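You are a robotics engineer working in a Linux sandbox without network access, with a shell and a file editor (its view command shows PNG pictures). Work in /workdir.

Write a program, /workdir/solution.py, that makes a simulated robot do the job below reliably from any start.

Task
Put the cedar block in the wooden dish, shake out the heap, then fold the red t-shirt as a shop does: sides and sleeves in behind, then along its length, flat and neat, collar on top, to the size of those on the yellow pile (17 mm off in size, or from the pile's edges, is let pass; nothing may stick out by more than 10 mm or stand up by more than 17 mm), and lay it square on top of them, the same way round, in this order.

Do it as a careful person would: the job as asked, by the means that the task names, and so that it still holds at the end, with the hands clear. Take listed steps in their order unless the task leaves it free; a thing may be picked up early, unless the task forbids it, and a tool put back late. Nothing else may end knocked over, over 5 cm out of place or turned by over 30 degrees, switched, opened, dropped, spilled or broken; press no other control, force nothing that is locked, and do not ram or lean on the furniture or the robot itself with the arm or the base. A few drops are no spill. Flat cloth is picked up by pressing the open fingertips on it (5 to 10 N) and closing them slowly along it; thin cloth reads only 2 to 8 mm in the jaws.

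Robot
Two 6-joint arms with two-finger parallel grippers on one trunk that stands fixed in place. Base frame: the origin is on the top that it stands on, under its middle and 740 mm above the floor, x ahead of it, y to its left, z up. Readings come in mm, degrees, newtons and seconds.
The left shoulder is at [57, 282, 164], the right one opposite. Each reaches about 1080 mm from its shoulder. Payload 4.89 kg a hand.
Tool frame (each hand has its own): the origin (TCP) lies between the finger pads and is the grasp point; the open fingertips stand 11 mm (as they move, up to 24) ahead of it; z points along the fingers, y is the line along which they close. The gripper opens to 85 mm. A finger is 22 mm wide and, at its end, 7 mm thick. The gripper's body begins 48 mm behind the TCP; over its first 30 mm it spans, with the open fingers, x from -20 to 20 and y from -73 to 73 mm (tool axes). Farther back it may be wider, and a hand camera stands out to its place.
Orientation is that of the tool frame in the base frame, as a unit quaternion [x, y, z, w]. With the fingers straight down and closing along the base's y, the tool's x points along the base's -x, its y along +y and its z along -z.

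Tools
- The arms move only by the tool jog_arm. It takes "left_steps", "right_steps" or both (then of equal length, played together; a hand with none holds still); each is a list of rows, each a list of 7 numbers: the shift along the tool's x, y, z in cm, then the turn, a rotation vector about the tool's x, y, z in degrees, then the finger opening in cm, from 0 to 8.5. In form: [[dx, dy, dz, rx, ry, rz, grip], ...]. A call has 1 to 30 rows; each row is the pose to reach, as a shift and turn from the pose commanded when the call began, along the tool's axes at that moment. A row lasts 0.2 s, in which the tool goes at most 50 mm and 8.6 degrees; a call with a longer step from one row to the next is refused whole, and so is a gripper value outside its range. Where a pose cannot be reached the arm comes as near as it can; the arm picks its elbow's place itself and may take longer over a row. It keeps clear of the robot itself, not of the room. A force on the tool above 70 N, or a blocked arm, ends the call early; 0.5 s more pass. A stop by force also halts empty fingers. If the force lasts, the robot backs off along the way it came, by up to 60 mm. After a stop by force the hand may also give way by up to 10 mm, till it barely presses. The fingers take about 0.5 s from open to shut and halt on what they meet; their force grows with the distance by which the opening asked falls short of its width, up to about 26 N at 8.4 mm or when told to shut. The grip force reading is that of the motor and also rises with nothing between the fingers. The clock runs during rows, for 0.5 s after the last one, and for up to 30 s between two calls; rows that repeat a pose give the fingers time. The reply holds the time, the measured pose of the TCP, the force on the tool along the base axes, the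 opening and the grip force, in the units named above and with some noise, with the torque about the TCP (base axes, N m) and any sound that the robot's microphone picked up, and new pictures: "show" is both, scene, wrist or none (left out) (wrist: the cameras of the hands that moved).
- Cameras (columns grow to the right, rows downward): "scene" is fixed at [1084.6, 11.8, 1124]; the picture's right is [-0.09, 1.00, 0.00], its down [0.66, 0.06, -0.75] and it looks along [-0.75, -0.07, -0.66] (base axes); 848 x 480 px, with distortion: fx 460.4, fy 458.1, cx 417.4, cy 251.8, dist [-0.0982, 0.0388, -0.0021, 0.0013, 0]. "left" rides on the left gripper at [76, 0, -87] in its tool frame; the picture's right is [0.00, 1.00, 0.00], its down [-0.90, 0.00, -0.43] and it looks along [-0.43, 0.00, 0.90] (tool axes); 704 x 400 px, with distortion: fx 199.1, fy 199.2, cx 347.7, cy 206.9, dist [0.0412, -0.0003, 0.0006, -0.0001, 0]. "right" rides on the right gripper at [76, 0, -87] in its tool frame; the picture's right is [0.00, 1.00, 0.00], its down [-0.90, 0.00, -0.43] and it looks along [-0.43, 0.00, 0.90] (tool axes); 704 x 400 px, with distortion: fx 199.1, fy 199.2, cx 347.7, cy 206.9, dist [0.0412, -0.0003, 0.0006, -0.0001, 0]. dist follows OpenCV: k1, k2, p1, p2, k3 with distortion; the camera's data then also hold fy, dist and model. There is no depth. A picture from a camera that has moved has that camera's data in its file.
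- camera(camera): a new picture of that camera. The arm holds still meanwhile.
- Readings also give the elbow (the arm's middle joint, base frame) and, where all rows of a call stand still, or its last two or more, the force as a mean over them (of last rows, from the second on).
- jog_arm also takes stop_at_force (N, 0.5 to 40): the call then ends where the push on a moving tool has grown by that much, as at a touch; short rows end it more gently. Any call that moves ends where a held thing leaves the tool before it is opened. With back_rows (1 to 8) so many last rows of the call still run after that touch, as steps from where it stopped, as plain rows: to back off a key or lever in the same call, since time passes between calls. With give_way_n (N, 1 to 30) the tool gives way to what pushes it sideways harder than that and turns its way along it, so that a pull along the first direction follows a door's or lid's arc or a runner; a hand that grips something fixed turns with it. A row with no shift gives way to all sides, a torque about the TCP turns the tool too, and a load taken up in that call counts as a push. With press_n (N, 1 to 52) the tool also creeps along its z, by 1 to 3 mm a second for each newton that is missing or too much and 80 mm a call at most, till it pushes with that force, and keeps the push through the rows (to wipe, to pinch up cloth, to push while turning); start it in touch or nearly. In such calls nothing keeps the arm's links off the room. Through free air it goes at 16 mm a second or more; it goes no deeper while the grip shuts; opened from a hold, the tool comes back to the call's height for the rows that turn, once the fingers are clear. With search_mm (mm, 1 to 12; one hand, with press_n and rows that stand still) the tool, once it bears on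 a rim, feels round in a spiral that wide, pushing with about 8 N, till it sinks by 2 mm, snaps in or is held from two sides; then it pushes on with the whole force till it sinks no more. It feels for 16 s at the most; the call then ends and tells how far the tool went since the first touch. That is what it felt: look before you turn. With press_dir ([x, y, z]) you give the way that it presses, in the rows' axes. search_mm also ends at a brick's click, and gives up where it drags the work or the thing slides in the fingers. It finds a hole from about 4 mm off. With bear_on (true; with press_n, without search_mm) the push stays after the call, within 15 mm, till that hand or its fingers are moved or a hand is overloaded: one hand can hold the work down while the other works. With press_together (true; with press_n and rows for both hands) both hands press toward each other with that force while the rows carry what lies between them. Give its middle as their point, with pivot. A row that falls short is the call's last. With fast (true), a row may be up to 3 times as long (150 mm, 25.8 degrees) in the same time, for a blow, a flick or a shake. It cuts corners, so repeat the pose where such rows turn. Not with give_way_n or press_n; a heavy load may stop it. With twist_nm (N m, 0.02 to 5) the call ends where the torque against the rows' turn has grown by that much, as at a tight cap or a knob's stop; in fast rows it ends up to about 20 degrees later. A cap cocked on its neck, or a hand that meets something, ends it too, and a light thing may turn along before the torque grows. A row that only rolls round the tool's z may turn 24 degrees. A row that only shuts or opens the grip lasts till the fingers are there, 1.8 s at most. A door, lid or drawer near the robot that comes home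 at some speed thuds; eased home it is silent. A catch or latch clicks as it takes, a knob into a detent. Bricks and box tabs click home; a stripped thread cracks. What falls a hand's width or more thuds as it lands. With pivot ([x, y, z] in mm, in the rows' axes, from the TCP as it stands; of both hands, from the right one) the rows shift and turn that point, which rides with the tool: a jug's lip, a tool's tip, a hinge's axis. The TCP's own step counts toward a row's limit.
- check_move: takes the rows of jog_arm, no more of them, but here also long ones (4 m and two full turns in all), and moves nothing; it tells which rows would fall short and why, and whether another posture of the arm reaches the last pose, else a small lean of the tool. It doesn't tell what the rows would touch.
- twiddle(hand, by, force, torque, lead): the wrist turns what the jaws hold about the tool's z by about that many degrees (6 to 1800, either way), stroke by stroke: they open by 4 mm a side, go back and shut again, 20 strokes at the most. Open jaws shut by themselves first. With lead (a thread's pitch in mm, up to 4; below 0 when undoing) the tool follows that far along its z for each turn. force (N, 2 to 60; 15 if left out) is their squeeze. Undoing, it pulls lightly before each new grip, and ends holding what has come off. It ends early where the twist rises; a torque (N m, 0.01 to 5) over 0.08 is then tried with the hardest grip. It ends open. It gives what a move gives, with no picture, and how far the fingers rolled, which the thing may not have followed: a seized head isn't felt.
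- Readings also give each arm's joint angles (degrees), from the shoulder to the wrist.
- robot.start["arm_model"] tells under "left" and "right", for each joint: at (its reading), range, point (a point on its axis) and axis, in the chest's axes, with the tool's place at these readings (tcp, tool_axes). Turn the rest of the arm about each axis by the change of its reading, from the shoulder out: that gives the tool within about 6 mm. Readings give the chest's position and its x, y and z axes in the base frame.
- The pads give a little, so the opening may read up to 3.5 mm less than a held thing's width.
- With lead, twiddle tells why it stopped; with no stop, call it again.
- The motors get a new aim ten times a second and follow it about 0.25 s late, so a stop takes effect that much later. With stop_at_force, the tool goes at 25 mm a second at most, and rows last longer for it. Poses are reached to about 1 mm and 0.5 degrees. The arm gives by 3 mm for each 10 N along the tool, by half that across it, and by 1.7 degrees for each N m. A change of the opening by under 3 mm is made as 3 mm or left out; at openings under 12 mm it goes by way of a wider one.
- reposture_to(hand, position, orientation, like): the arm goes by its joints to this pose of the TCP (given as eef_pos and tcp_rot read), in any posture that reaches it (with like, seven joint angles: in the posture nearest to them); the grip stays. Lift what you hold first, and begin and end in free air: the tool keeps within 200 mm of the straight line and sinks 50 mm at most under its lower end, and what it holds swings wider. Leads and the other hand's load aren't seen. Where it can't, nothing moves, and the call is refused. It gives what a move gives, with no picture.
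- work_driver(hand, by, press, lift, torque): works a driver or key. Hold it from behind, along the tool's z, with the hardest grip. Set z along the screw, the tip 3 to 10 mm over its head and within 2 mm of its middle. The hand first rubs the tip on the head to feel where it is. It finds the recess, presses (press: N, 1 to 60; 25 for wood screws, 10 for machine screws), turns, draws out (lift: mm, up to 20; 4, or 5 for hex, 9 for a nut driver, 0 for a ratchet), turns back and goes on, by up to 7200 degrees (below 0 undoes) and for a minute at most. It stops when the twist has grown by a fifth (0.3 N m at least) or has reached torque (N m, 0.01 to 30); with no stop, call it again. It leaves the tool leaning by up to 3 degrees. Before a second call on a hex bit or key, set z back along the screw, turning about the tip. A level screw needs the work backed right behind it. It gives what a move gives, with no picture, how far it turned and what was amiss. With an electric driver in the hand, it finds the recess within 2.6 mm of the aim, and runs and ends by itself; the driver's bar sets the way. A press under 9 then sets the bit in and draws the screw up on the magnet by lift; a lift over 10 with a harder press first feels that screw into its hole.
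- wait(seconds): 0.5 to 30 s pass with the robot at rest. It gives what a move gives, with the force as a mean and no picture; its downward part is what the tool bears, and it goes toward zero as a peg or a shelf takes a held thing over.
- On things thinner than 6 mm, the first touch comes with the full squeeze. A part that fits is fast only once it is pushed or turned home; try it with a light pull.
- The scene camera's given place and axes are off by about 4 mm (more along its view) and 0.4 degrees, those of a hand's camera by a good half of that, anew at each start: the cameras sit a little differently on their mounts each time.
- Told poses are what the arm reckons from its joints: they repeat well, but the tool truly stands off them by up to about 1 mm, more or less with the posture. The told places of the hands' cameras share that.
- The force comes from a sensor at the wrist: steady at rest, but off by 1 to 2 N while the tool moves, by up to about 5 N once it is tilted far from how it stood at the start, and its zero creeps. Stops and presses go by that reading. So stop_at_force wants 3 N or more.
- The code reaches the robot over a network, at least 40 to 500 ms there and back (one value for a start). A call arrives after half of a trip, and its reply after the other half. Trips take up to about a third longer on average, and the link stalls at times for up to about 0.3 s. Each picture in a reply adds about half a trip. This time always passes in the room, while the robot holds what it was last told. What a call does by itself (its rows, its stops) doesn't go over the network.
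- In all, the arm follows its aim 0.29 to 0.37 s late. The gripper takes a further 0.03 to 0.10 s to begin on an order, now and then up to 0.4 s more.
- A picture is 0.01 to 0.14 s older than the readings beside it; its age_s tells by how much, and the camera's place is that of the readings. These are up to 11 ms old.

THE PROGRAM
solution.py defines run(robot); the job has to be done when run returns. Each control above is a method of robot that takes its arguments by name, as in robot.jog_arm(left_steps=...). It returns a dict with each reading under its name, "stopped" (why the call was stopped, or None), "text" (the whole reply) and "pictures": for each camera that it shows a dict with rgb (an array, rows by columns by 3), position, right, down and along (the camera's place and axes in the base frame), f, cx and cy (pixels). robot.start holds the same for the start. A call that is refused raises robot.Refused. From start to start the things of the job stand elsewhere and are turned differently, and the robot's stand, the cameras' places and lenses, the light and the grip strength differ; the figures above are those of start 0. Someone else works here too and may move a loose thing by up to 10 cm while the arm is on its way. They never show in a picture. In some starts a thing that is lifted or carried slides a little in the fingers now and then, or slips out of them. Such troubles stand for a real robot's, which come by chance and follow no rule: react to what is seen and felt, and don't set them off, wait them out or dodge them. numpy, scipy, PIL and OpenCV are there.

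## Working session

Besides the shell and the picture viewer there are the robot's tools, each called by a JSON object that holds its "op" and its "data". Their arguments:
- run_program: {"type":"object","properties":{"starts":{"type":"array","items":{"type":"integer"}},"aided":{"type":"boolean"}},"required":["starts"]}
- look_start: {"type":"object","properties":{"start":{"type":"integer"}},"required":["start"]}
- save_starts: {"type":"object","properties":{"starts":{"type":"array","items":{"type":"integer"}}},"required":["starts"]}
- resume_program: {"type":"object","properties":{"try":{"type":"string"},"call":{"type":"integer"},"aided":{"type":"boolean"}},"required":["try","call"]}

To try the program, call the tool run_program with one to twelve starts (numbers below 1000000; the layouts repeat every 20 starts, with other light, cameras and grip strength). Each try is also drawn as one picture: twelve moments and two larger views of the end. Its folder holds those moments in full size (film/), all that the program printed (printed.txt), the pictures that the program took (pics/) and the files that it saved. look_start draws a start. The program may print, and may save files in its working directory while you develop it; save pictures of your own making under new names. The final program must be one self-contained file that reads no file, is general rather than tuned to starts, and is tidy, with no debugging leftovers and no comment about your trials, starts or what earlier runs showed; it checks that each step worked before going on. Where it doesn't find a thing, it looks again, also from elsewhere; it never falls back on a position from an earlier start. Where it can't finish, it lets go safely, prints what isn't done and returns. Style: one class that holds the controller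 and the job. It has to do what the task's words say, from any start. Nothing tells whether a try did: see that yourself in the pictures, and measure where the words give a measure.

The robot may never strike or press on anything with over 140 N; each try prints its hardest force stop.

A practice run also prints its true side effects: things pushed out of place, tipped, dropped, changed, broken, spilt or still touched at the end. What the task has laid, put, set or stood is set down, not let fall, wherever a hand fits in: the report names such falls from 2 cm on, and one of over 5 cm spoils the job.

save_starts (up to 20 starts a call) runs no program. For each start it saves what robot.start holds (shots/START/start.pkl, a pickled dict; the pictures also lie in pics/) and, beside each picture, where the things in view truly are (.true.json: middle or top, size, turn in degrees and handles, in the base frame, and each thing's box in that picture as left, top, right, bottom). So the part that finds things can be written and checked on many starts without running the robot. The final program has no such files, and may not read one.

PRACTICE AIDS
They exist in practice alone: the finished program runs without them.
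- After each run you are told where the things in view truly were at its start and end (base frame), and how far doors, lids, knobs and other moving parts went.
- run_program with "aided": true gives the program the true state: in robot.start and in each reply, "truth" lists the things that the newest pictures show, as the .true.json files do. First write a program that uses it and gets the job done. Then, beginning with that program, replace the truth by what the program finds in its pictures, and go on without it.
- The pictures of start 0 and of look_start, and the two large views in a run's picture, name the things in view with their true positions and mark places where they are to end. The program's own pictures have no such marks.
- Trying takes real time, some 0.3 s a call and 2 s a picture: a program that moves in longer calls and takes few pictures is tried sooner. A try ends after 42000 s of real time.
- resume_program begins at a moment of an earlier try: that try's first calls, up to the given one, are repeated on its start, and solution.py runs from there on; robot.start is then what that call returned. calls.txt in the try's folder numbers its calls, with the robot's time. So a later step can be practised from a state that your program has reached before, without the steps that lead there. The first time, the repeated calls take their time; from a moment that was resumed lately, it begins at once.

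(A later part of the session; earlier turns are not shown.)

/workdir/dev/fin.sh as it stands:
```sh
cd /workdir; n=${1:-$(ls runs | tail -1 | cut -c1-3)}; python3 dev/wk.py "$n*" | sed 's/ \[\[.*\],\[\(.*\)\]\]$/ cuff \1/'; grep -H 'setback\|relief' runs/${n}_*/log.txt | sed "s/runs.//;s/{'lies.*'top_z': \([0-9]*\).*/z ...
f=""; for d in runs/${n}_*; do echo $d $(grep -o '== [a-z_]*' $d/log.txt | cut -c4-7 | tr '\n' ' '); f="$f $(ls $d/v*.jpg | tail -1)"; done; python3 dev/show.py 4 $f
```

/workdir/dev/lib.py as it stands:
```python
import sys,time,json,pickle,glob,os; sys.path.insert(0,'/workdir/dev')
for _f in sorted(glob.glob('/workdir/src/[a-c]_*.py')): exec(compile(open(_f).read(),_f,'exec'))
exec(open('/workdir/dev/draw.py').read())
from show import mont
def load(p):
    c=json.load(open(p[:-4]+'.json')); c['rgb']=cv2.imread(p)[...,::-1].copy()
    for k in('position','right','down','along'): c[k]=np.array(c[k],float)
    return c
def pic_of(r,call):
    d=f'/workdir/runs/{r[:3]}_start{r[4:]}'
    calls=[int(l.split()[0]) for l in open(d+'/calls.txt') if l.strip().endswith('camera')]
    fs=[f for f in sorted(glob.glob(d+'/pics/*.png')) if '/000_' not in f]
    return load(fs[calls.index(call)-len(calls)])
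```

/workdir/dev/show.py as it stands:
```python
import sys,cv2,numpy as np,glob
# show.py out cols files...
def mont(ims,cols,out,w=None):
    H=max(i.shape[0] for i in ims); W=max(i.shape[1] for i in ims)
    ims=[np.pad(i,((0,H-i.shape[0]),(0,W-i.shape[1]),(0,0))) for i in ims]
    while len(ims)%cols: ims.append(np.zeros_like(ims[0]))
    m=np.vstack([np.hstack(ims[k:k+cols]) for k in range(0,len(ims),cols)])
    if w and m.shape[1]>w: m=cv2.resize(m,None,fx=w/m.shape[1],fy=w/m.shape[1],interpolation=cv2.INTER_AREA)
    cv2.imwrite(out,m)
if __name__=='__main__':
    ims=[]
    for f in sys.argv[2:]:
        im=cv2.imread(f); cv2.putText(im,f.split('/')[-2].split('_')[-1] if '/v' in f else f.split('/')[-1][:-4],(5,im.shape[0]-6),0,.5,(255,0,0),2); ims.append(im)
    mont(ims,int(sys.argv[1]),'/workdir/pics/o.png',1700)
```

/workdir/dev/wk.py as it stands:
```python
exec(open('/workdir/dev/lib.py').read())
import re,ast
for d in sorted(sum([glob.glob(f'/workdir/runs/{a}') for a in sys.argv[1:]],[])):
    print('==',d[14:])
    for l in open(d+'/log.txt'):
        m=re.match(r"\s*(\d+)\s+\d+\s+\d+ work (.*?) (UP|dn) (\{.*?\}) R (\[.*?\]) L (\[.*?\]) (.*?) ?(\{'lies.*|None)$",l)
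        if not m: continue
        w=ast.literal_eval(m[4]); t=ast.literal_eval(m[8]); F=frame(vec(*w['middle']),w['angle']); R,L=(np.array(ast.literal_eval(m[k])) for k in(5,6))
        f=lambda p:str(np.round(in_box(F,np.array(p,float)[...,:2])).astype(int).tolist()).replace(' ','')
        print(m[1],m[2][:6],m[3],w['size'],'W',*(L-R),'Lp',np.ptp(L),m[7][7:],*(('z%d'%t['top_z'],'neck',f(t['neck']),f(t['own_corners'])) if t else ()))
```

{"op": "run_program", "data": {"starts": [140,141,143,145,146,147,149,150,153,154,155,159], "aided": true}}

```text
start 140: the program ran to its end; ended at 613 s after 179 calls; force stops 0; side effects: none; picture: runs/042_start140/film.png
truly, at the start (base frame, mm): cedar block middle [489.0, 259.0, 51.0], turned 94.0 degrees; wooden dish top [442.0, -495.0, 5.0], turned 85.0 degrees; red t-shirt middle [159.0, 197.0, 31.0], its own corners (two of the hem, then the upper outer ends) [[227.0, 200.0, 2.0], [169.0, 195.0, 2.0], [124.0, 295.0, 1.0], [214.0, 123.0, 1.0]], the middle of its top edge [59.0, 205.0, 2.0], 20% lying open; folded child t-shirt middle [471.0, 262.0, 31.0], turned 80.0 degrees; folded child t-shirt middle [474.0, 265.0, 10.0], turned 78.0 degrees
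truly, at the end (base frame, mm): cedar block middle [445.0, -498.0, 14.0], turned 176.0 degrees; wooden dish top [442.0, -495.0, 5.0], turned 85.0 degrees; red t-shirt middle [297.0, -121.0, 4.0], its own corners (two of the hem, then the upper outer ends) [[525.0, -251.0, 2.0], [288.0, -378.0, 5.0], [232.0, -46.0, 10.0], [441.0, 82.0, 1.0]], the middle of its top edge [189.0, 43.0, 2.0], 83% lying open; wooden dish middle [442.0, -495.0, 12.0], turned 85.0 degrees; white one-by-two window frame middle [332.0, -368.0, -248.0], turned 90.0 degrees; orange two-by-three sloped brick middle [275.0, -361.0, -257.0], turned -176.0 degrees; blue one-by-two brick middle [282.0, -437.0, -257.0], turned -86.0 degrees; yellow one-by-two brick middle [331.0, -431.0, -257.0], turned 90.0 degrees; blue one-by-two brick middle [331.0, -308.0, -257.0], turned 88.0 degrees; white one-by-two window frame middle [333.0, -241.0, -248.0], turned 93.0 degrees; green base plate middle [226.0, -59.0, -264.0], turned 91.0 degrees; white three-by-six building plate middle [267.0, -259.0, -264.0], turned 90.0 degrees; project board middle [230.0, -60.0, -273.0], turned 90.0 degrees; grey two-by-two brick middle [277.0, 84.0, -257.0], turned -93.0 degrees; red round brick middle [274.0, 152.0, -257.0], turned -87.0 degrees; yellow one-by-six brick middle [329.0, 121.0, -257.0], turned -92.0 degrees
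FAIL Stop('time') 612 6234

start 141: the program ran to its end; ended at 327 s after 114 calls; force stops 0; side effects: none; picture: runs/042_start141/film.png
truly, at the start (base frame, mm): cedar block middle [435.0, 156.0, 51.0], turned 109.0 degrees; wooden dish top [473.0, -518.0, 5.0], turned 71.0 degrees; red t-shirt middle [134.0, 201.0, 31.0], its own corners (two of the hem, then the upper outer ends) [[201.0, 194.0, 2.0], [142.0, 198.0, 2.0], [113.0, 303.0, 1.0], [178.0, 120.0, 1.0]], the middle of its top edge [35.0, 224.0, 2.0], 21% lying open; folded child t-shirt middle [417.0, 155.0, 31.0], turned 95.0 degrees; folded child t-shirt middle [419.0, 158.0, 10.0], turned 93.0 degrees; wooden dish middle [473.0, -518.0, 12.0], turned 71.0 degrees
truly, at the end (base frame, mm): cedar block middle [472.0, -519.0, 14.0], turned 162.0 degrees; wooden dish top [473.0, -518.0, 5.0], turned 71.0 degrees; red t-shirt middle [433.0, 151.0, 54.0], its own corners (two of the hem, then the upper outer ends) [[333.0, 86.0, 53.0], [359.0, 184.0, 48.0], [398.0, 96.0, 61.0], [455.0, 107.0, 50.0]], the middle of its top edge [323.0, 135.0, 48.0], 26% lying open; wooden dish middle [473.0, -518.0, 12.0], turned 71.0 degrees; folded child t-shirt middle [417.0, 155.0, 31.0], turned 95.0 degrees; folded child t-shirt middle [419.0, 158.0, 10.0], turned 93.0 degrees
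ok 327 3463

start 143: the program ran to its end; ended at 296 s after 106 calls; force stops 0; side effects: none; picture: runs/042_start143/film.png
truly, at the start (base frame, mm): cedar block middle [481.0, 276.0, 51.0], turned 115.0 degrees; wooden dish top [519.0, -486.0, 5.0], turned 82.0 degrees; red t-shirt middle [130.0, 210.0, 31.0], its own corners (two of the hem, then the upper outer ends) [[195.0, 226.0, 2.0], [139.0, 210.0, 1.0], [75.0, 299.0, 1.0], [198.0, 149.0, 1.0]], the middle of its top edge [29.0, 198.0, 2.0], 20% lying open; folded child t-shirt middle [464.0, 272.0, 31.0], turned 100.0 degrees; folded child t-shirt middle [466.0, 276.0, 10.0], turned 99.0 degrees
truly, at the end (base frame, mm): cedar block middle [522.0, -487.0, 14.0], turned 172.0 degrees; wooden dish top [519.0, -486.0, 5.0], turned 82.0 degrees; red t-shirt middle [474.0, 268.0, 53.0], its own corners (two of the hem, then the upper outer ends) [[398.0, 205.0, 51.0], [378.0, 257.0, 52.0], [451.0, 202.0, 55.0], [462.0, 218.0, 51.0]], the middle of its top edge [364.0, 256.0, 44.0], 28% lying open; folded child t-shirt middle [464.0, 272.0, 31.0], turned 100.0 degrees; folded child t-shirt middle [466.0, 276.0, 10.0], turned 99.0 degrees; wooden dish middle [519.0, -486.0, 12.0], turned 82.0 degrees
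ok 296 3281

start 145: the program ran to its end; ended at 300 s after 106 calls; force stops 0; side effects: none; picture: runs/042_start145/film.png
truly, at the start (base frame, mm): cedar block middle [493.0, 233.0, 51.0], turned 107.0 degrees; wooden dish top [550.0, -510.0, 5.0], turned 118.0 degrees; red t-shirt middle [165.0, 203.0, 31.0], its own corners (two of the hem, then the upper outer ends) [[232.0, 208.0, 2.0], [174.0, 201.0, 2.0], [127.0, 299.0, 1.0], [222.0, 130.0, 1.0]], the middle of its top edge [64.0, 208.0, 2.0], 20% lying open; folded child t-shirt middle [475.0, 232.0, 31.0], turned 93.0 degrees; folded child t-shirt middle [478.0, 235.0, 10.0], turned 91.0 degrees
truly, at the end (base frame, mm): cedar block middle [549.0, -516.0, 14.0], turned -152.0 degrees; wooden dish top [550.0, -510.0, 5.0], turned 118.0 degrees; red t-shirt middle [490.0, 224.0, 52.0], its own corners (two of the hem, then the upper outer ends) [[414.0, 163.0, 50.0], [403.0, 239.0, 51.0], [452.0, 159.0, 55.0], [461.0, 224.0, 47.0]], the middle of its top edge [375.0, 229.0, 43.0], 29% lying open; folded child t-shirt middle [475.0, 232.0, 31.0], turned 93.0 degrees; folded child t-shirt middle [478.0, 235.0, 10.0], turned 91.0 degrees; wooden dish middle [550.0, -510.0, 12.0], turned 118.0 degrees
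ok 300 3175

start 146: the program ran to its end; ended at 601 s after 205 calls; force stops 0; side effects: none; picture: runs/042_start146/film.png
truly, at the start (base frame, mm): cedar block middle [311.0, 221.0, 51.0], turned 138.0 degrees; wooden dish top [325.0, -501.0, 5.0], turned 101.0 degrees; red t-shirt middle [-25.0, 161.0, 31.0], its own corners (two of the hem, then the upper outer ends) [[41.0, 147.0, 2.0], [-17.0, 156.0, 2.0], [-37.0, 264.0, 1.0], [11.0, 75.0, 1.0]], the middle of its top edge [-121.0, 192.0, 2.0], 20% lying open
truly, at the end (base frame, mm): cedar block middle [325.0, -504.0, 14.0], turned 11.0 degrees; wooden dish top [325.0, -501.0, 5.0], turned 101.0 degrees; red t-shirt middle [220.0, -167.0, 9.0], its own corners (two of the hem, then the upper outer ends) [[339.0, -360.0, 16.0], [294.0, -357.0, 5.0], [226.0, -33.0, 13.0], [162.0, -101.0, 20.0]], the middle of its top edge [135.0, 9.0, 2.0], 50% lying open; folded child t-shirt middle [296.0, 212.0, 31.0], turned 122.0 degrees; folded child t-shirt middle [296.0, 217.0, 10.0], turned 121.0 degrees
FAIL Stop('time') 601 6362

start 147: the program ran to its end; ended at 500 s after 154 calls; force stops 0; side effects: none; picture: runs/042_start147/film.png
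truly, at the start (base frame, mm): cedar block middle [492.0, 178.0, 51.0], turned 104.0 degrees; wooden dish top [492.0, -519.0, 5.0], turned 109.0 degrees; red t-shirt middle [185.0, 87.0, 31.0], its own corners (two of the hem, then the upper outer ends) [[252.0, 96.0, 2.0], [195.0, 86.0, 1.0], [141.0, 181.0, 1.0], [247.0, 18.0, 1.0]], the middle of its top edge [84.0, 86.0, 2.0], 20% lying open; folded child t-shirt middle [474.0, 178.0, 31.0], turned 89.0 degrees; folded child t-shirt middle [476.0, 181.0, 10.0], turned 88.0 degrees
truly, at the end (base frame, mm): cedar block middle [488.0, -523.0, 14.0], turned -161.0 degrees; wooden dish top [492.0, -519.0, 5.0], turned 109.0 degrees; red t-shirt middle [493.0, 176.0, 53.0], its own corners (two of the hem, then the upper outer ends) [[418.0, 129.0, 57.0], [408.0, 201.0, 48.0], [463.0, 134.0, 68.0], [471.0, 111.0, 52.0]], the middle of its top edge [387.0, 171.0, 43.0], 28% lying open; folded child t-shirt middle [474.0, 179.0, 31.0], turned 89.0 degrees; wooden dish middle [492.0, -519.0, 12.0], turned 109.0 degrees; folded child t-shirt middle [476.0, 181.0, 10.0], turned 88.0 degrees
ok 500 5197

start 149: the program ran to its end; ended at 284 s after 106 calls; force stops 0; side effects: none; picture: runs/042_start149/film.png
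truly, at the start (base frame, mm): cedar block middle [458.0, 291.0, 51.0], turned 125.0 degrees; wooden dish top [445.0, -482.0, 5.0], turned 108.0 degrees; red t-shirt middle [153.0, 196.0, 30.0], its own corners (two of the hem, then the upper outer ends) [[217.0, 176.0, 2.0], [161.0, 191.0, 1.0], [152.0, 299.0, 1.0], [180.0, 107.0, 1.0]], the middle of its top edge [60.0, 237.0, 2.0], 21% lying open; folded child t-shirt middle [441.0, 285.0, 31.0], turned 111.0 degrees; folded child t-shirt middle [443.0, 289.0, 10.0], turned 110.0 degrees
truly, at the end (base frame, mm): cedar block middle [443.0, -486.0, 14.0], turned -161.0 degrees; wooden dish top [445.0, -482.0, 5.0], turned 108.0 degrees; red t-shirt middle [449.0, 283.0, 53.0], its own corners (two of the hem, then the upper outer ends) [[390.0, 218.0, 50.0], [378.0, 267.0, 49.0], [419.0, 216.0, 67.0], [440.0, 246.0, 54.0]], the middle of its top edge [339.0, 248.0, 43.0], 28% lying open; folded child t-shirt middle [441.0, 285.0, 31.0], turned 111.0 degrees; folded child t-shirt middle [443.0, 289.0, 10.0], turned 110.0 degrees; wooden dish middle [445.0, -482.0, 12.0], turned 108.0 degrees
ok 284 3060

start 150: the program ran to its end; ended at 630 s after 183 calls; force stops 0; side effects: none; picture: runs/042_start150/film.png
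truly, at the start (base frame, mm): cedar block middle [319.0, 327.0, 51.0], turned 126.0 degrees; wooden dish top [280.0, -494.0, 5.0], turned 74.0 degrees; red t-shirt middle [6.0, 150.0, 31.0], its own corners (two of the hem, then the upper outer ends) [[73.0, 158.0, 2.0], [15.0, 149.0, 1.0], [-37.0, 244.0, 1.0], [67.0, 80.0, 1.0]], the middle of its top edge [-95.0, 150.0, 2.0], 20% lying open; folded child t-shirt middle [302.0, 320.0, 31.0], turned 111.0 degrees; folded child t-shirt middle [304.0, 324.0, 10.0], turned 110.0 degrees
truly, at the end (base frame, mm): cedar block middle [285.0, -495.0, 14.0], turned 164.0 degrees; wooden dish top [280.0, -494.0, 5.0], turned 74.0 degrees; red t-shirt middle [201.0, 43.0, 5.0], its own corners (two of the hem, then the upper outer ends) [[376.0, -161.0, 12.0], [436.0, 150.0, 7.0], [175.0, 201.0, 20.0], [83.0, -157.0, 10.0]], the middle of its top edge [117.0, 105.0, 7.0], 77% lying open; folded child t-shirt middle [302.0, 320.0, 31.0], turned 111.0 degrees; folded child t-shirt middle [304.0, 324.0, 10.0], turned 110.0 degrees; wooden dish middle [280.0, -494.0, 12.0], turned 74.0 degrees
FAIL Stop('time') 630 6639

start 153: the program ran to its end; ended at 636 s after 211 calls; force stops 0; side effects: none; picture: runs/042_start153/film.png
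truly, at the start (base frame, mm): cedar block middle [462.0, 146.0, 51.0], turned 87.0 degrees; wooden dish top [455.0, -487.0, 5.0], turned 126.0 degrees; red t-shirt middle [178.0, 212.0, 31.0], its own corners (two of the hem, then the upper outer ends) [[243.0, 229.0, 2.0], [187.0, 212.0, 2.0], [123.0, 300.0, 1.0], [247.0, 151.0, 1.0]], the middle of its top edge [78.0, 199.0, 2.0], 20% lying open; folded child t-shirt middle [445.0, 151.0, 31.0], turned 73.0 degrees; folded child t-shirt middle [449.0, 153.0, 10.0], turned 71.0 degrees
truly, at the end (base frame, mm): cedar block middle [454.0, -485.0, 14.0], turned 36.0 degrees; wooden dish top [455.0, -487.0, 5.0], turned 126.0 degrees; red t-shirt middle [229.0, -239.0, 13.0], its own corners (two of the hem, then the upper outer ends) [[330.0, -175.0, 8.0], [271.0, -428.0, 2.0], [373.0, -195.0, 4.0], [280.0, -109.0, 14.0]], the middle of its top edge [204.0, -344.0, 22.0], 37% lying open; wooden dish middle [455.0, -487.0, 12.0], turned 126.0 degrees; project board middle [230.0, -60.0, -273.0], turned 90.0 degrees
FAIL Stop('time') 636 6414

start 154: the program ran to its end; ended at 92 s after 59 calls; force stops 0; side effects: none; picture: runs/042_start154/film.png
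truly, at the start (base frame, mm): cedar block middle [330.0, 275.0, 51.0], turned 95.0 degrees; wooden dish top [363.0, -505.0, 5.0], turned 120.0 degrees; red t-shirt middle [6.0, 198.0, 31.0], its own corners (two of the hem, then the upper outer ends) [[74.0, 194.0, 2.0], [15.0, 195.0, 2.0], [-19.0, 299.0, 1.0], [54.0, 119.0, 1.0]], the middle of its top edge [-93.0, 216.0, 2.0], 21% lying open; folded child t-shirt middle [312.0, 278.0, 31.0], turned 81.0 degrees
truly, at the end (base frame, mm): cedar block middle [281.0, 326.0, 51.0], turned 95.0 degrees; wooden dish top [363.0, -505.0, 5.0], turned 120.0 degrees; red t-shirt middle [6.0, 198.0, 31.0], its own corners (two of the hem, then the upper outer ends) [[74.0, 194.0, 2.0], [15.0, 195.0, 2.0], [-19.0, 299.0, 1.0], [54.0, 119.0, 1.0]], the middle of its top edge [-93.0, 216.0, 2.0], 21% lying open; folded child t-shirt middle [312.0, 278.0, 31.0], turned 81.0 degrees; wooden dish middle [363.0, -505.0, 12.0], turned 120.0 degrees; folded child t-shirt middle [315.0, 280.0, 10.0], turned 80.0 degrees
ok 92 111

start 155: the program ran to its end; ended at 337 s after 125 calls; force stops 0; side effects: none; picture: runs/042_start155/film.png
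truly, at the start (base frame, mm): cedar block middle [348.0, 203.0, 51.0], turned 112.0 degrees; wooden dish top [403.0, -534.0, 5.0], turned 90.0 degrees; red t-shirt middle [7.0, 197.0, 31.0], its own corners (two of the hem, then the upper outer ends) [[71.0, 220.0, 2.0], [17.0, 198.0, 1.0], [-52.0, 280.0, 2.0], [82.0, 142.0, 1.0]], the middle of its top edge [-92.0, 175.0, 2.0], 21% lying open; folded child t-shirt middle [331.0, 200.0, 31.0], turned 98.0 degrees
truly, at the end (base frame, mm): cedar block middle [404.0, -538.0, 14.0], turned 180.0 degrees; wooden dish top [403.0, -534.0, 5.0], turned 90.0 degrees; red t-shirt middle [344.0, 204.0, 53.0], its own corners (two of the hem, then the upper outer ends) [[272.0, 183.0, 50.0], [265.0, 224.0, 50.0], [315.0, 142.0, 60.0], [314.0, 128.0, 53.0]], the middle of its top edge [230.0, 209.0, 43.0], 27% lying open; wooden dish middle [403.0, -534.0, 12.0], turned 90.0 degrees; folded child t-shirt middle [331.0, 200.0, 31.0], turned 98.0 degrees; folded child t-shirt middle [333.0, 204.0, 10.0], turned 96.0 degrees
ok 337 3742

start 159: the program ran to its end; ended at 410 s after 134 calls; force stops 0; side effects: none; picture: runs/042_start159/film.png
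truly, at the start (base frame, mm): cedar block middle [414.0, 117.0, 51.0], turned 111.0 degrees; wooden dish top [433.0, -483.0, 5.0], turned 68.0 degrees; red t-shirt middle [49.0, 160.0, 31.0], its own corners (two of the hem, then the upper outer ends) [[117.0, 165.0, 2.0], [59.0, 158.0, 2.0], [12.0, 256.0, 1.0], [107.0, 88.0, 1.0]], the middle of its top edge [-52.0, 165.0, 2.0], 21% lying open; folded child t-shirt middle [396.0, 115.0, 31.0], turned 97.0 degrees; folded child t-shirt middle [399.0, 118.0, 10.0], turned 95.0 degrees; wooden dish middle [433.0, -483.0, 12.0], turned 68.0 degrees
truly, at the end (base frame, mm): cedar block middle [433.0, -485.0, 14.0], turned 157.0 degrees; wooden dish top [433.0, -484.0, 5.0], turned 68.0 degrees; red t-shirt middle [410.0, 115.0, 53.0], its own corners (two of the hem, then the upper outer ends) [[338.0, 63.0, 51.0], [325.0, 137.0, 48.0], [384.0, 54.0, 65.0], [413.0, 72.0, 50.0]], the middle of its top edge [292.0, 101.0, 43.0], 28% lying open; wooden dish middle [433.0, -484.0, 12.0], turned 68.0 degrees; folded child t-shirt middle [396.0, 115.0, 31.0], turned 97.0 degrees; folded child t-shirt middle [399.0, 118.0, 10.0], turned 95.0 degrees
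ok 410 4021
```

```bash
cd /workdir; sh dev/fin.sh; python3 dev/stat.py 042
```

```text
== 042_start140
120 one si dn [445, 251] W 250 249 250 249 286 327 317 214 Lp 2  z22 neck [210,26] cuff 117,-217
126 strip dn [450, 171] W 173 172 171 171 171 167 171 168 Lp 3  z26 neck [212,-16] cuff 115,43
134 packet UP [230, 174] W 175 174 176 173 173 173 174 171 Lp 4  z40 neck [-101,-24] cuff 39,-30
144 packet UP [226, 174] W 174 173 173 174 175 174 171 172 Lp 5 [3, -10, -3, -6] off [6, 1] turn -4.4 z81 neck [-104,-16] cuff 33,-27
149 packet UP [225, 174] W 174 174 173 174 176 174 172 172 Lp 4 [5, -10, -3, -6] off [7, 1] turn -4.2 z76 neck [-105,-15] cuff 31,-27
== 042_start141
66 one si dn [447, 239] W 228 236 238 239 284 330 304 221 Lp 8  z27 neck [205,20] cuff 104,-219
72 strip dn [444, 172] W 161 168 172 172 172 173 177 167 Lp 10  z36 neck [206,-14] cuff 96,45
80 packet UP [232, 179] W 168 176 176 179 180 182 180 179 Lp 8  z39 neck [-103,-20] cuff 32,-53
88 packet UP [231, 178] W 174 178 178 178 178 178 176 174 Lp 3  z38 neck [-100,-17] cuff 33,-50
98 packet UP [221, 183] W 186 184 185 185 182 178 173 171 Lp 10 [0, -8, -1, -1] off [4, -2] turn -1.6 z79 neck [-100,-13] cuff 30,-49
103 packet UP [224, 183] W 187 184 185 184 183 179 172 173 Lp 8 [1, -6, -2, -1] off [4, -1] turn -1.3 z75 neck [-101,-13] cuff 29,-49
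== 042_start143
66 one si dn [442, 231] W 228 230 227 228 236 309 310 224 Lp 9  z22 neck [212,29] cuff 122,-213
72 strip dn [438, 170] W 168 170 165 169 170 168 173 177 Lp 11  z26 neck [211,-1] cuff 122,20
80 packet UP [232, 176] W 174 178 177 176 175 172 173 177 Lp 4  z40 neck [-102,-5] cuff -1,-45
90 packet UP [227, 184] W 191 190 187 185 184 182 180 177 Lp 8 [0, -3, -4, 5] off [1, -3] turn 1.8 z75 neck [-100,8] cuff -13,-50
95 packet UP [228, 185] W 189 190 188 186 184 182 180 177 Lp 6 [0, -3, -4, 5] off [1, -3] turn 1.6 z72 neck [-102,7] cuff -14,-51
== 042_start145
66 one si dn [439, 239] W 235 236 235 238 241 312 321 233 Lp 6  z20 neck [210,28] cuff 128,-213
72 strip dn [438, 177] W 179 176 179 179 177 177 177 181 Lp 4  z28 neck [209,-4] cuff 124,38
80 packet UP [233, 183] W 173 183 185 181 183 183 185 187 Lp 6  z37 neck [-98,-6] cuff -7,3
90 packet UP [231, 188] W 185 197 195 189 187 184 182 185 Lp 8 [3, -5, -4, 11] off [4, -6] turn 2.1 z71 neck [-102,11] cuff -18,-1
95 packet UP [229, 188] W 189 198 194 191 188 185 183 184 Lp 7 [2, -5, -3, 10] off [3, -6] turn 1.1 z69 neck [-103,9] cuff -17,-1
== 042_start146
167 one si dn [438, 243] W 240 241 242 243 274 316 286 209 Lp 2  z30 neck [212,28] cuff 99,-190
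173 strip dn [441, 173] W 168 172 174 174 173 171 173 171 Lp 3  z32 neck [211,-8] cuff 101,16
177 strip dn [441, 173] W 170 173 174 173 174 170 174 171 Lp 3  z32 neck [210,-9] cuff 99,16
181 strip dn [440, 173] W 170 172 173 175 173 172 174 171 Lp 3  z32 neck [210,-8] cuff 100,17
185 strip dn [440, 173] W 169 172 174 173 173 170 174 172 Lp 2  z32 neck [210,-9] cuff 99,16
189 strip dn [440, 173] W 168 172 174 173 174 171 173 172 Lp 2  z32 neck [210,-10] cuff 100,14
193 strip dn [440, 173] W 169 172 174 174 173 170 174 172 Lp 2  z32 neck [210,-7] cuff 100,17
197 strip dn [440, 173] W 168 173 174 173 174 171 174 172 Lp 3  z32 neck [210,-9] cuff 100,15
201 strip dn [440, 173] W 169 173 174 174 172 170 174 172 Lp 2  z32 neck [210,-9] cuff 99,16
205 strip dn [440, 173] W 168 173 174 174 174 170 174 171 Lp 3  z32 neck [210,-9] cuff 99,16
== 042_start147
106 one si dn [439, 251] W 250 249 250 251 252 304 307 224 Lp 3  z25 neck [204,31] cuff 132,-187
112 strip dn [445, 177] W 173 174 179 181 180 177 178 181 Lp 3  z40 neck [207,-8] cuff 136,8
120 packet UP [230, 185] W 177 182 185 187 186 188 186 184 Lp 5  z40 neck [-95,-16] cuff -11,-66
128 packet UP [231, 184] W 179 183 184 186 183 184 183 179 Lp 5  z39 neck [-94,-13] cuff -11,-64
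138 packet UP [226, 189] W 186 189 190 190 190 188 187 182 Lp 5 [8, -10, 2, 0] off [10, 2] turn 2.1 z78 neck [-99,-5] cuff -20,-68
143 packet UP [227, 190] W 184 190 191 192 190 190 186 182 Lp 4 [8, -10, 2, 0] off [10, 1] turn 1.5 z76 neck [-101,-5] cuff -19,-68
== 042_start149
66 one si dn [439, 238] W 234 237 237 236 244 315 322 222 Lp 9  z24 neck [204,34] cuff 128,-215
72 strip dn [437, 176] W 172 176 174 172 175 177 179 180 Lp 8  z31 neck [208,-1] cuff 122,20
80 packet UP [230, 178] W 174 176 180 178 178 178 178 180 Lp 3  z41 neck [-95,-3] cuff -4,-40
90 packet UP [234, 180] W 181 181 181 179 180 180 178 178 Lp 2 [-3, 3, -2, -3] off [-4, 0] turn -2.2 z79 neck [-101,-2] cuff -7,-37
95 packet UP [235, 181] W 183 183 183 181 181 181 179 178 Lp 3 [-3, 5, -2, -2] off [-5, 0] turn -2.0 z77 neck [-101,-2] cuff -6,-37
== 042_start150
148 one si dn [436, 239] W 233 238 240 238 273 317 291 202 Lp 10  z26 neck [213,29] cuff 108,-204
154 None dn [436, 174] W 167 174 174 174 176 173 176 165 Lp 12  z34 neck [213,-2] cuff 105,37
== 042_start153
102 one si dn [434, 244] W 238 240 244 244 280 314 305 210 Lp 4  z20 neck [209,32] cuff 117,-210
108 strip dn [435, 172] W 161 166 173 174 173 170 173 173 Lp 4  z29 neck [210,-6] cuff 118,39
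116 packet UP [233, 177] W 174 171 175 178 178 179 179 181 Lp 7  z41 neck [-103,-13] cuff 10,-62
124 packet UP [227, 172] W 172 170 170 172 175 174 172 172 Lp 2  z40 neck [-103,-12] cuff 8,-61
134 packet UP [232, 180] W 188 183 180 181 181 181 179 179 Lp 2 [-2, 0, 6, -5] off [-1, 4] turn -4.3 z80 neck [-101,-8] cuff 7,-62
139 packet UP [232, 182] W 189 184 181 182 181 182 182 180 Lp 2 [0, 0, 6, -5] off [-1, 4] turn -4.2 z79 neck [-101,-7] cuff 8,-61
== 042_start154
== 042_start155
77 one si dn [437, 245] W 242 244 244 245 246 307 313 229 Lp 9  z25 neck [210,38] cuff 120,-193
83 strip dn [437, 180] W 169 176 179 182 183 179 183 176 Lp 9  z28 neck [211,10] cuff 130,46
91 packet UP [233, 178] W 174 176 173 179 179 181 183 186 Lp 10  z42 neck [-99,12] cuff -17,-74
99 packet UP [228, 175] W 172 169 171 173 175 178 179 178 Lp 6  z38 neck [-100,17] cuff -19,-71
109 packet UP [225, 177] W 182 185 181 180 176 175 175 175 Lp 6 [5, -12, 6, -11] off [8, 9] turn -1.8 z76 neck [-108,11] cuff -33,-76
114 packet UP [227, 180] W 183 185 183 181 177 175 177 175 Lp 6 [6, -11, 6, -10] off [6, 7] turn -2.2 z73 neck [-108,12] cuff -32,-76
== 042_start159
86 one si dn [433, 246] W 242 245 245 245 241 301 300 210 Lp 5  z28 neck [207,41] cuff 124,-187
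92 strip dn [431, 179] W 175 178 181 182 181 178 177 174 Lp 6  z32 neck [208,5] cuff 119,30
100 packet UP [225, 185] W 166 184 186 184 185 186 185 187 Lp 12  z41 neck [-86,2] cuff 14,-46
108 packet UP [227, 180] W 169 185 187 181 182 180 177 178 Lp 13  z39 neck [-103,5] cuff 14,-43
118 packet UP [229, 188] W 186 194 193 191 189 185 183 179 Lp 9 [0, -1, 3, 0] off [1, 2] turn 2.2 z78 neck [-105,3] cuff 8,-43
123 packet UP [232, 189] W 185 194 195 193 189 187 184 182 Lp 9 [0, 1, 3, 2] off [1, 1] turn 2.5 z74 neck [-107,4] cuff 8,-45
042_start140/log.txt:149   498  5091 setback: the shirt has lost its shape
042_start141/log.txt:110   320  3457 relief [52, 62, 70, 72, 72] z75
042_start143/log.txt:102   290  3274 relief [54, 60, 64, 66, 104] z72
042_start145/log.txt:102   294  3169 relief [54, 60, 64, 66, 110] z69
042_start146/log.txt: 59   155  2328 setback: the cloth is not in the right hand
042_start146/log.txt:173   561  6307 setback: the arms have no room for a move
042_start146/log.txt:177   566  6315 setback: the arms have no room for a move
042_start146/log.txt:181   571  6321 setback: the arms have no room for a move
042_start146/log.txt:185   576  6328 setback: the arms have no room for a move
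042_start146/log.txt:189   581  6335 setback: the arms have no room for a move
042_start146/log.txt:193   586  6342 setback: the arms have no room for a move
042_start146/log.txt:197   591  6349 setback: the arms have no room for a move
042_start146/log.txt:201   596  6355 setback: the arms have no room for a move
042_start146/log.txt:205   601  6362 setback: the arms have no room for a move
042_start146/log.txt:205   601  6362 setback: a fold did not come out neatly
042_start147/log.txt:150   493  5191 relief [58, 64, 70, 74, 110] z76
042_start149/log.txt:102   278  3055 relief [52, 58, 68, 70, 72] z77
042_start150/log.txt:154   530  5809 setback: a fold did not come out neatly
042_start153/log.txt: 13    22    24 setback: the block is not in the right hand
042_start153/log.txt:146   406  4276 relief [56, 60, 72, 76, 76] z79
042_start153/log.txt:146   406  4276 setback: the shirt does not lie flat
042_start154/log.txt: 11    14    18 setback: the arms have no room for a move
042_start154/log.txt: 19    27    33 setback: the arms have no room for a move
042_start154/log.txt: 26    39    47 setback: the arms have no room for a move
042_start154/log.txt: 33    52    62 setback: the arms have no room for a move
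042_start154/log.txt: 46    73    88 setback: the arms have no room for a move
042_start154/log.txt: 53    83   100 setback: the arms have no room for a move
042_start154/log.txt: 58    90   109 setback: the block does not stay in the dish
042_start155/log.txt:121   332  3737 relief [52, 60, 66, 68, 68] z73
042_start159/log.txt:130   403  4015 relief [54, 58, 68, 70, 70] z74
runs/042_start140 take draw open rela rela rela rela rela rela firs seco coll stac draw open open
runs/042_start141 take draw open rela firs seco coll stac tow stac
runs/042_start143 take draw open rela firs seco coll stac
runs/042_start145 take draw open rela firs seco coll stac
runs/042_start146 take draw open draw open open draw open open rela rela rela rela rela rela firs seco coll coll coll coll coll coll coll coll coll
runs/042_start147 take draw open open rela rela rela rela firs seco coll stac tow stac
runs/042_start149 take draw open rela firs seco coll stac
runs/042_start150 take draw open open rela rela rela rela rela rela open rela firs seco draw open open
runs/042_start153 take take draw open open rela rela firs seco coll stac tow stac draw open open open open open
runs/042_start154 take take take take take take
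runs/042_start155 take draw open rela rela firs seco coll stac tow stac
runs/042_start159 take draw open open rela rela firs seco coll stac tow stac
042_140  d(.39)d o(.87)U | Sn 60:top.42 hem.80 ov.85 w33 UP | Hf 70:top.75 hem.79 ov.85 w21 dn | Tf 79:top.24 hem.89 ov.81 w19 UP | Hf 88:top.80 hem.91 ov.94 w8 dn | Sf 100:top.93 hem.86 ov.94 w20 UP | Tn 110:top.89 hem.98 ov.95 w19 UP | f 120:one side in o4.8/4.8 d(.33)d o(.47)d o
042_141  d(.52)d o(.75)U | Tn 56:top.90 hem.95 ov.97 w13 UP | f 66:one side in o4.4/5.2
042_143  d(.52)d o(.77)U | Tn 56:top.86 hem.98 ov.92 w13 UP | f 66:one side in o4.1/5.2
042_145  d(.50)d o(.78)U | Tn 56:top.72 hem.98 ov.95 w16 UP | f 66:one side in o4.8/5.2
042_146  d(.36)d d(.47)d o(.80)d d(.38)d o(.69)d o(.82)d | Sn 107:top.84 hem.67 ov.87 w42 dn | Tf 117:top.54 hem.97 ov.90 w26 UP | Sf 128:top.60 hem.90 ov.89 w21 dn | Sf 138:top.56 hem.84 ov.91 w22 UP | Sf 148:top.79 hem.94 ov.91 w22 dn | Sf 158:top.81 hem.97 ov.92 w17 UP | f 167:one side in o4.1/4.3
042_147  d(.43)d o(.75)U o(.84)d | Sf 66:top.68 hem.94 ov.93 w21 UP | Sf 76:top.83 hem.91 ov.94 w14 dn | Sf 86:top.72 hem.96 ov.92 w17 UP | Tn 96:top.66 hem.97 ov.95 w16 UP | f 106:one side in o4.4/4.4
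042_149  d(.53)d o(.77)U | Tn 56:top.91 hem.98 ov.95 w13 UP | f 66:one side in o5.2/4.4
042_150  d(.41)d o(.44)d o(.77)d | Hn 65:top.19 hem.90 ov.81 w36 dn | Hn 74:top.45 hem.81 ov.84 w44 dn | Sf 86:top.35 hem.95 ov.88 w23 UP | Sf 96:top.90 hem.96 ov.91 w15 dn | Sf 106:top.72 hem.95 ov.90 w13 UP | Tn 116:top.55 hem.81 ov.89 w20 UP o(.75)d | Tf 138:top.73 hem.92 ov.93 w15 UP | f 148:one side in o4.4/2.8 d(.39)d o(.65)d o
042_153  d(.36)d o(.48)d o(.95)d | Sf 82:top.89 hem.98 ov.94 w15 UP | Tn 92:top.87 hem.99 ov.96 w13 UP | f 102:one side in o4.3/4.3 d(.36)d o(.46)U o(.41)d o(.51)d o(.50)d o
042_154 
042_155  d(.47)d o(.88)d | Sf 57:top.92 hem.97 ov.95 w15 UP | Tn 67:top.84 hem.93 ov.93 w15 UP | f 77:one side in o4.5/2.5
042_159  d(.47)d o(.71)U o(.93)d | Sf 66:top.88 hem.96 ov.94 w13 UP | Tn 76:top.77 hem.95 ov.93 w12 UP | f 86:one side in o4.5/4.8ls: cannot access 'runs/042_start154/v*.jpg': No such file or directory
```

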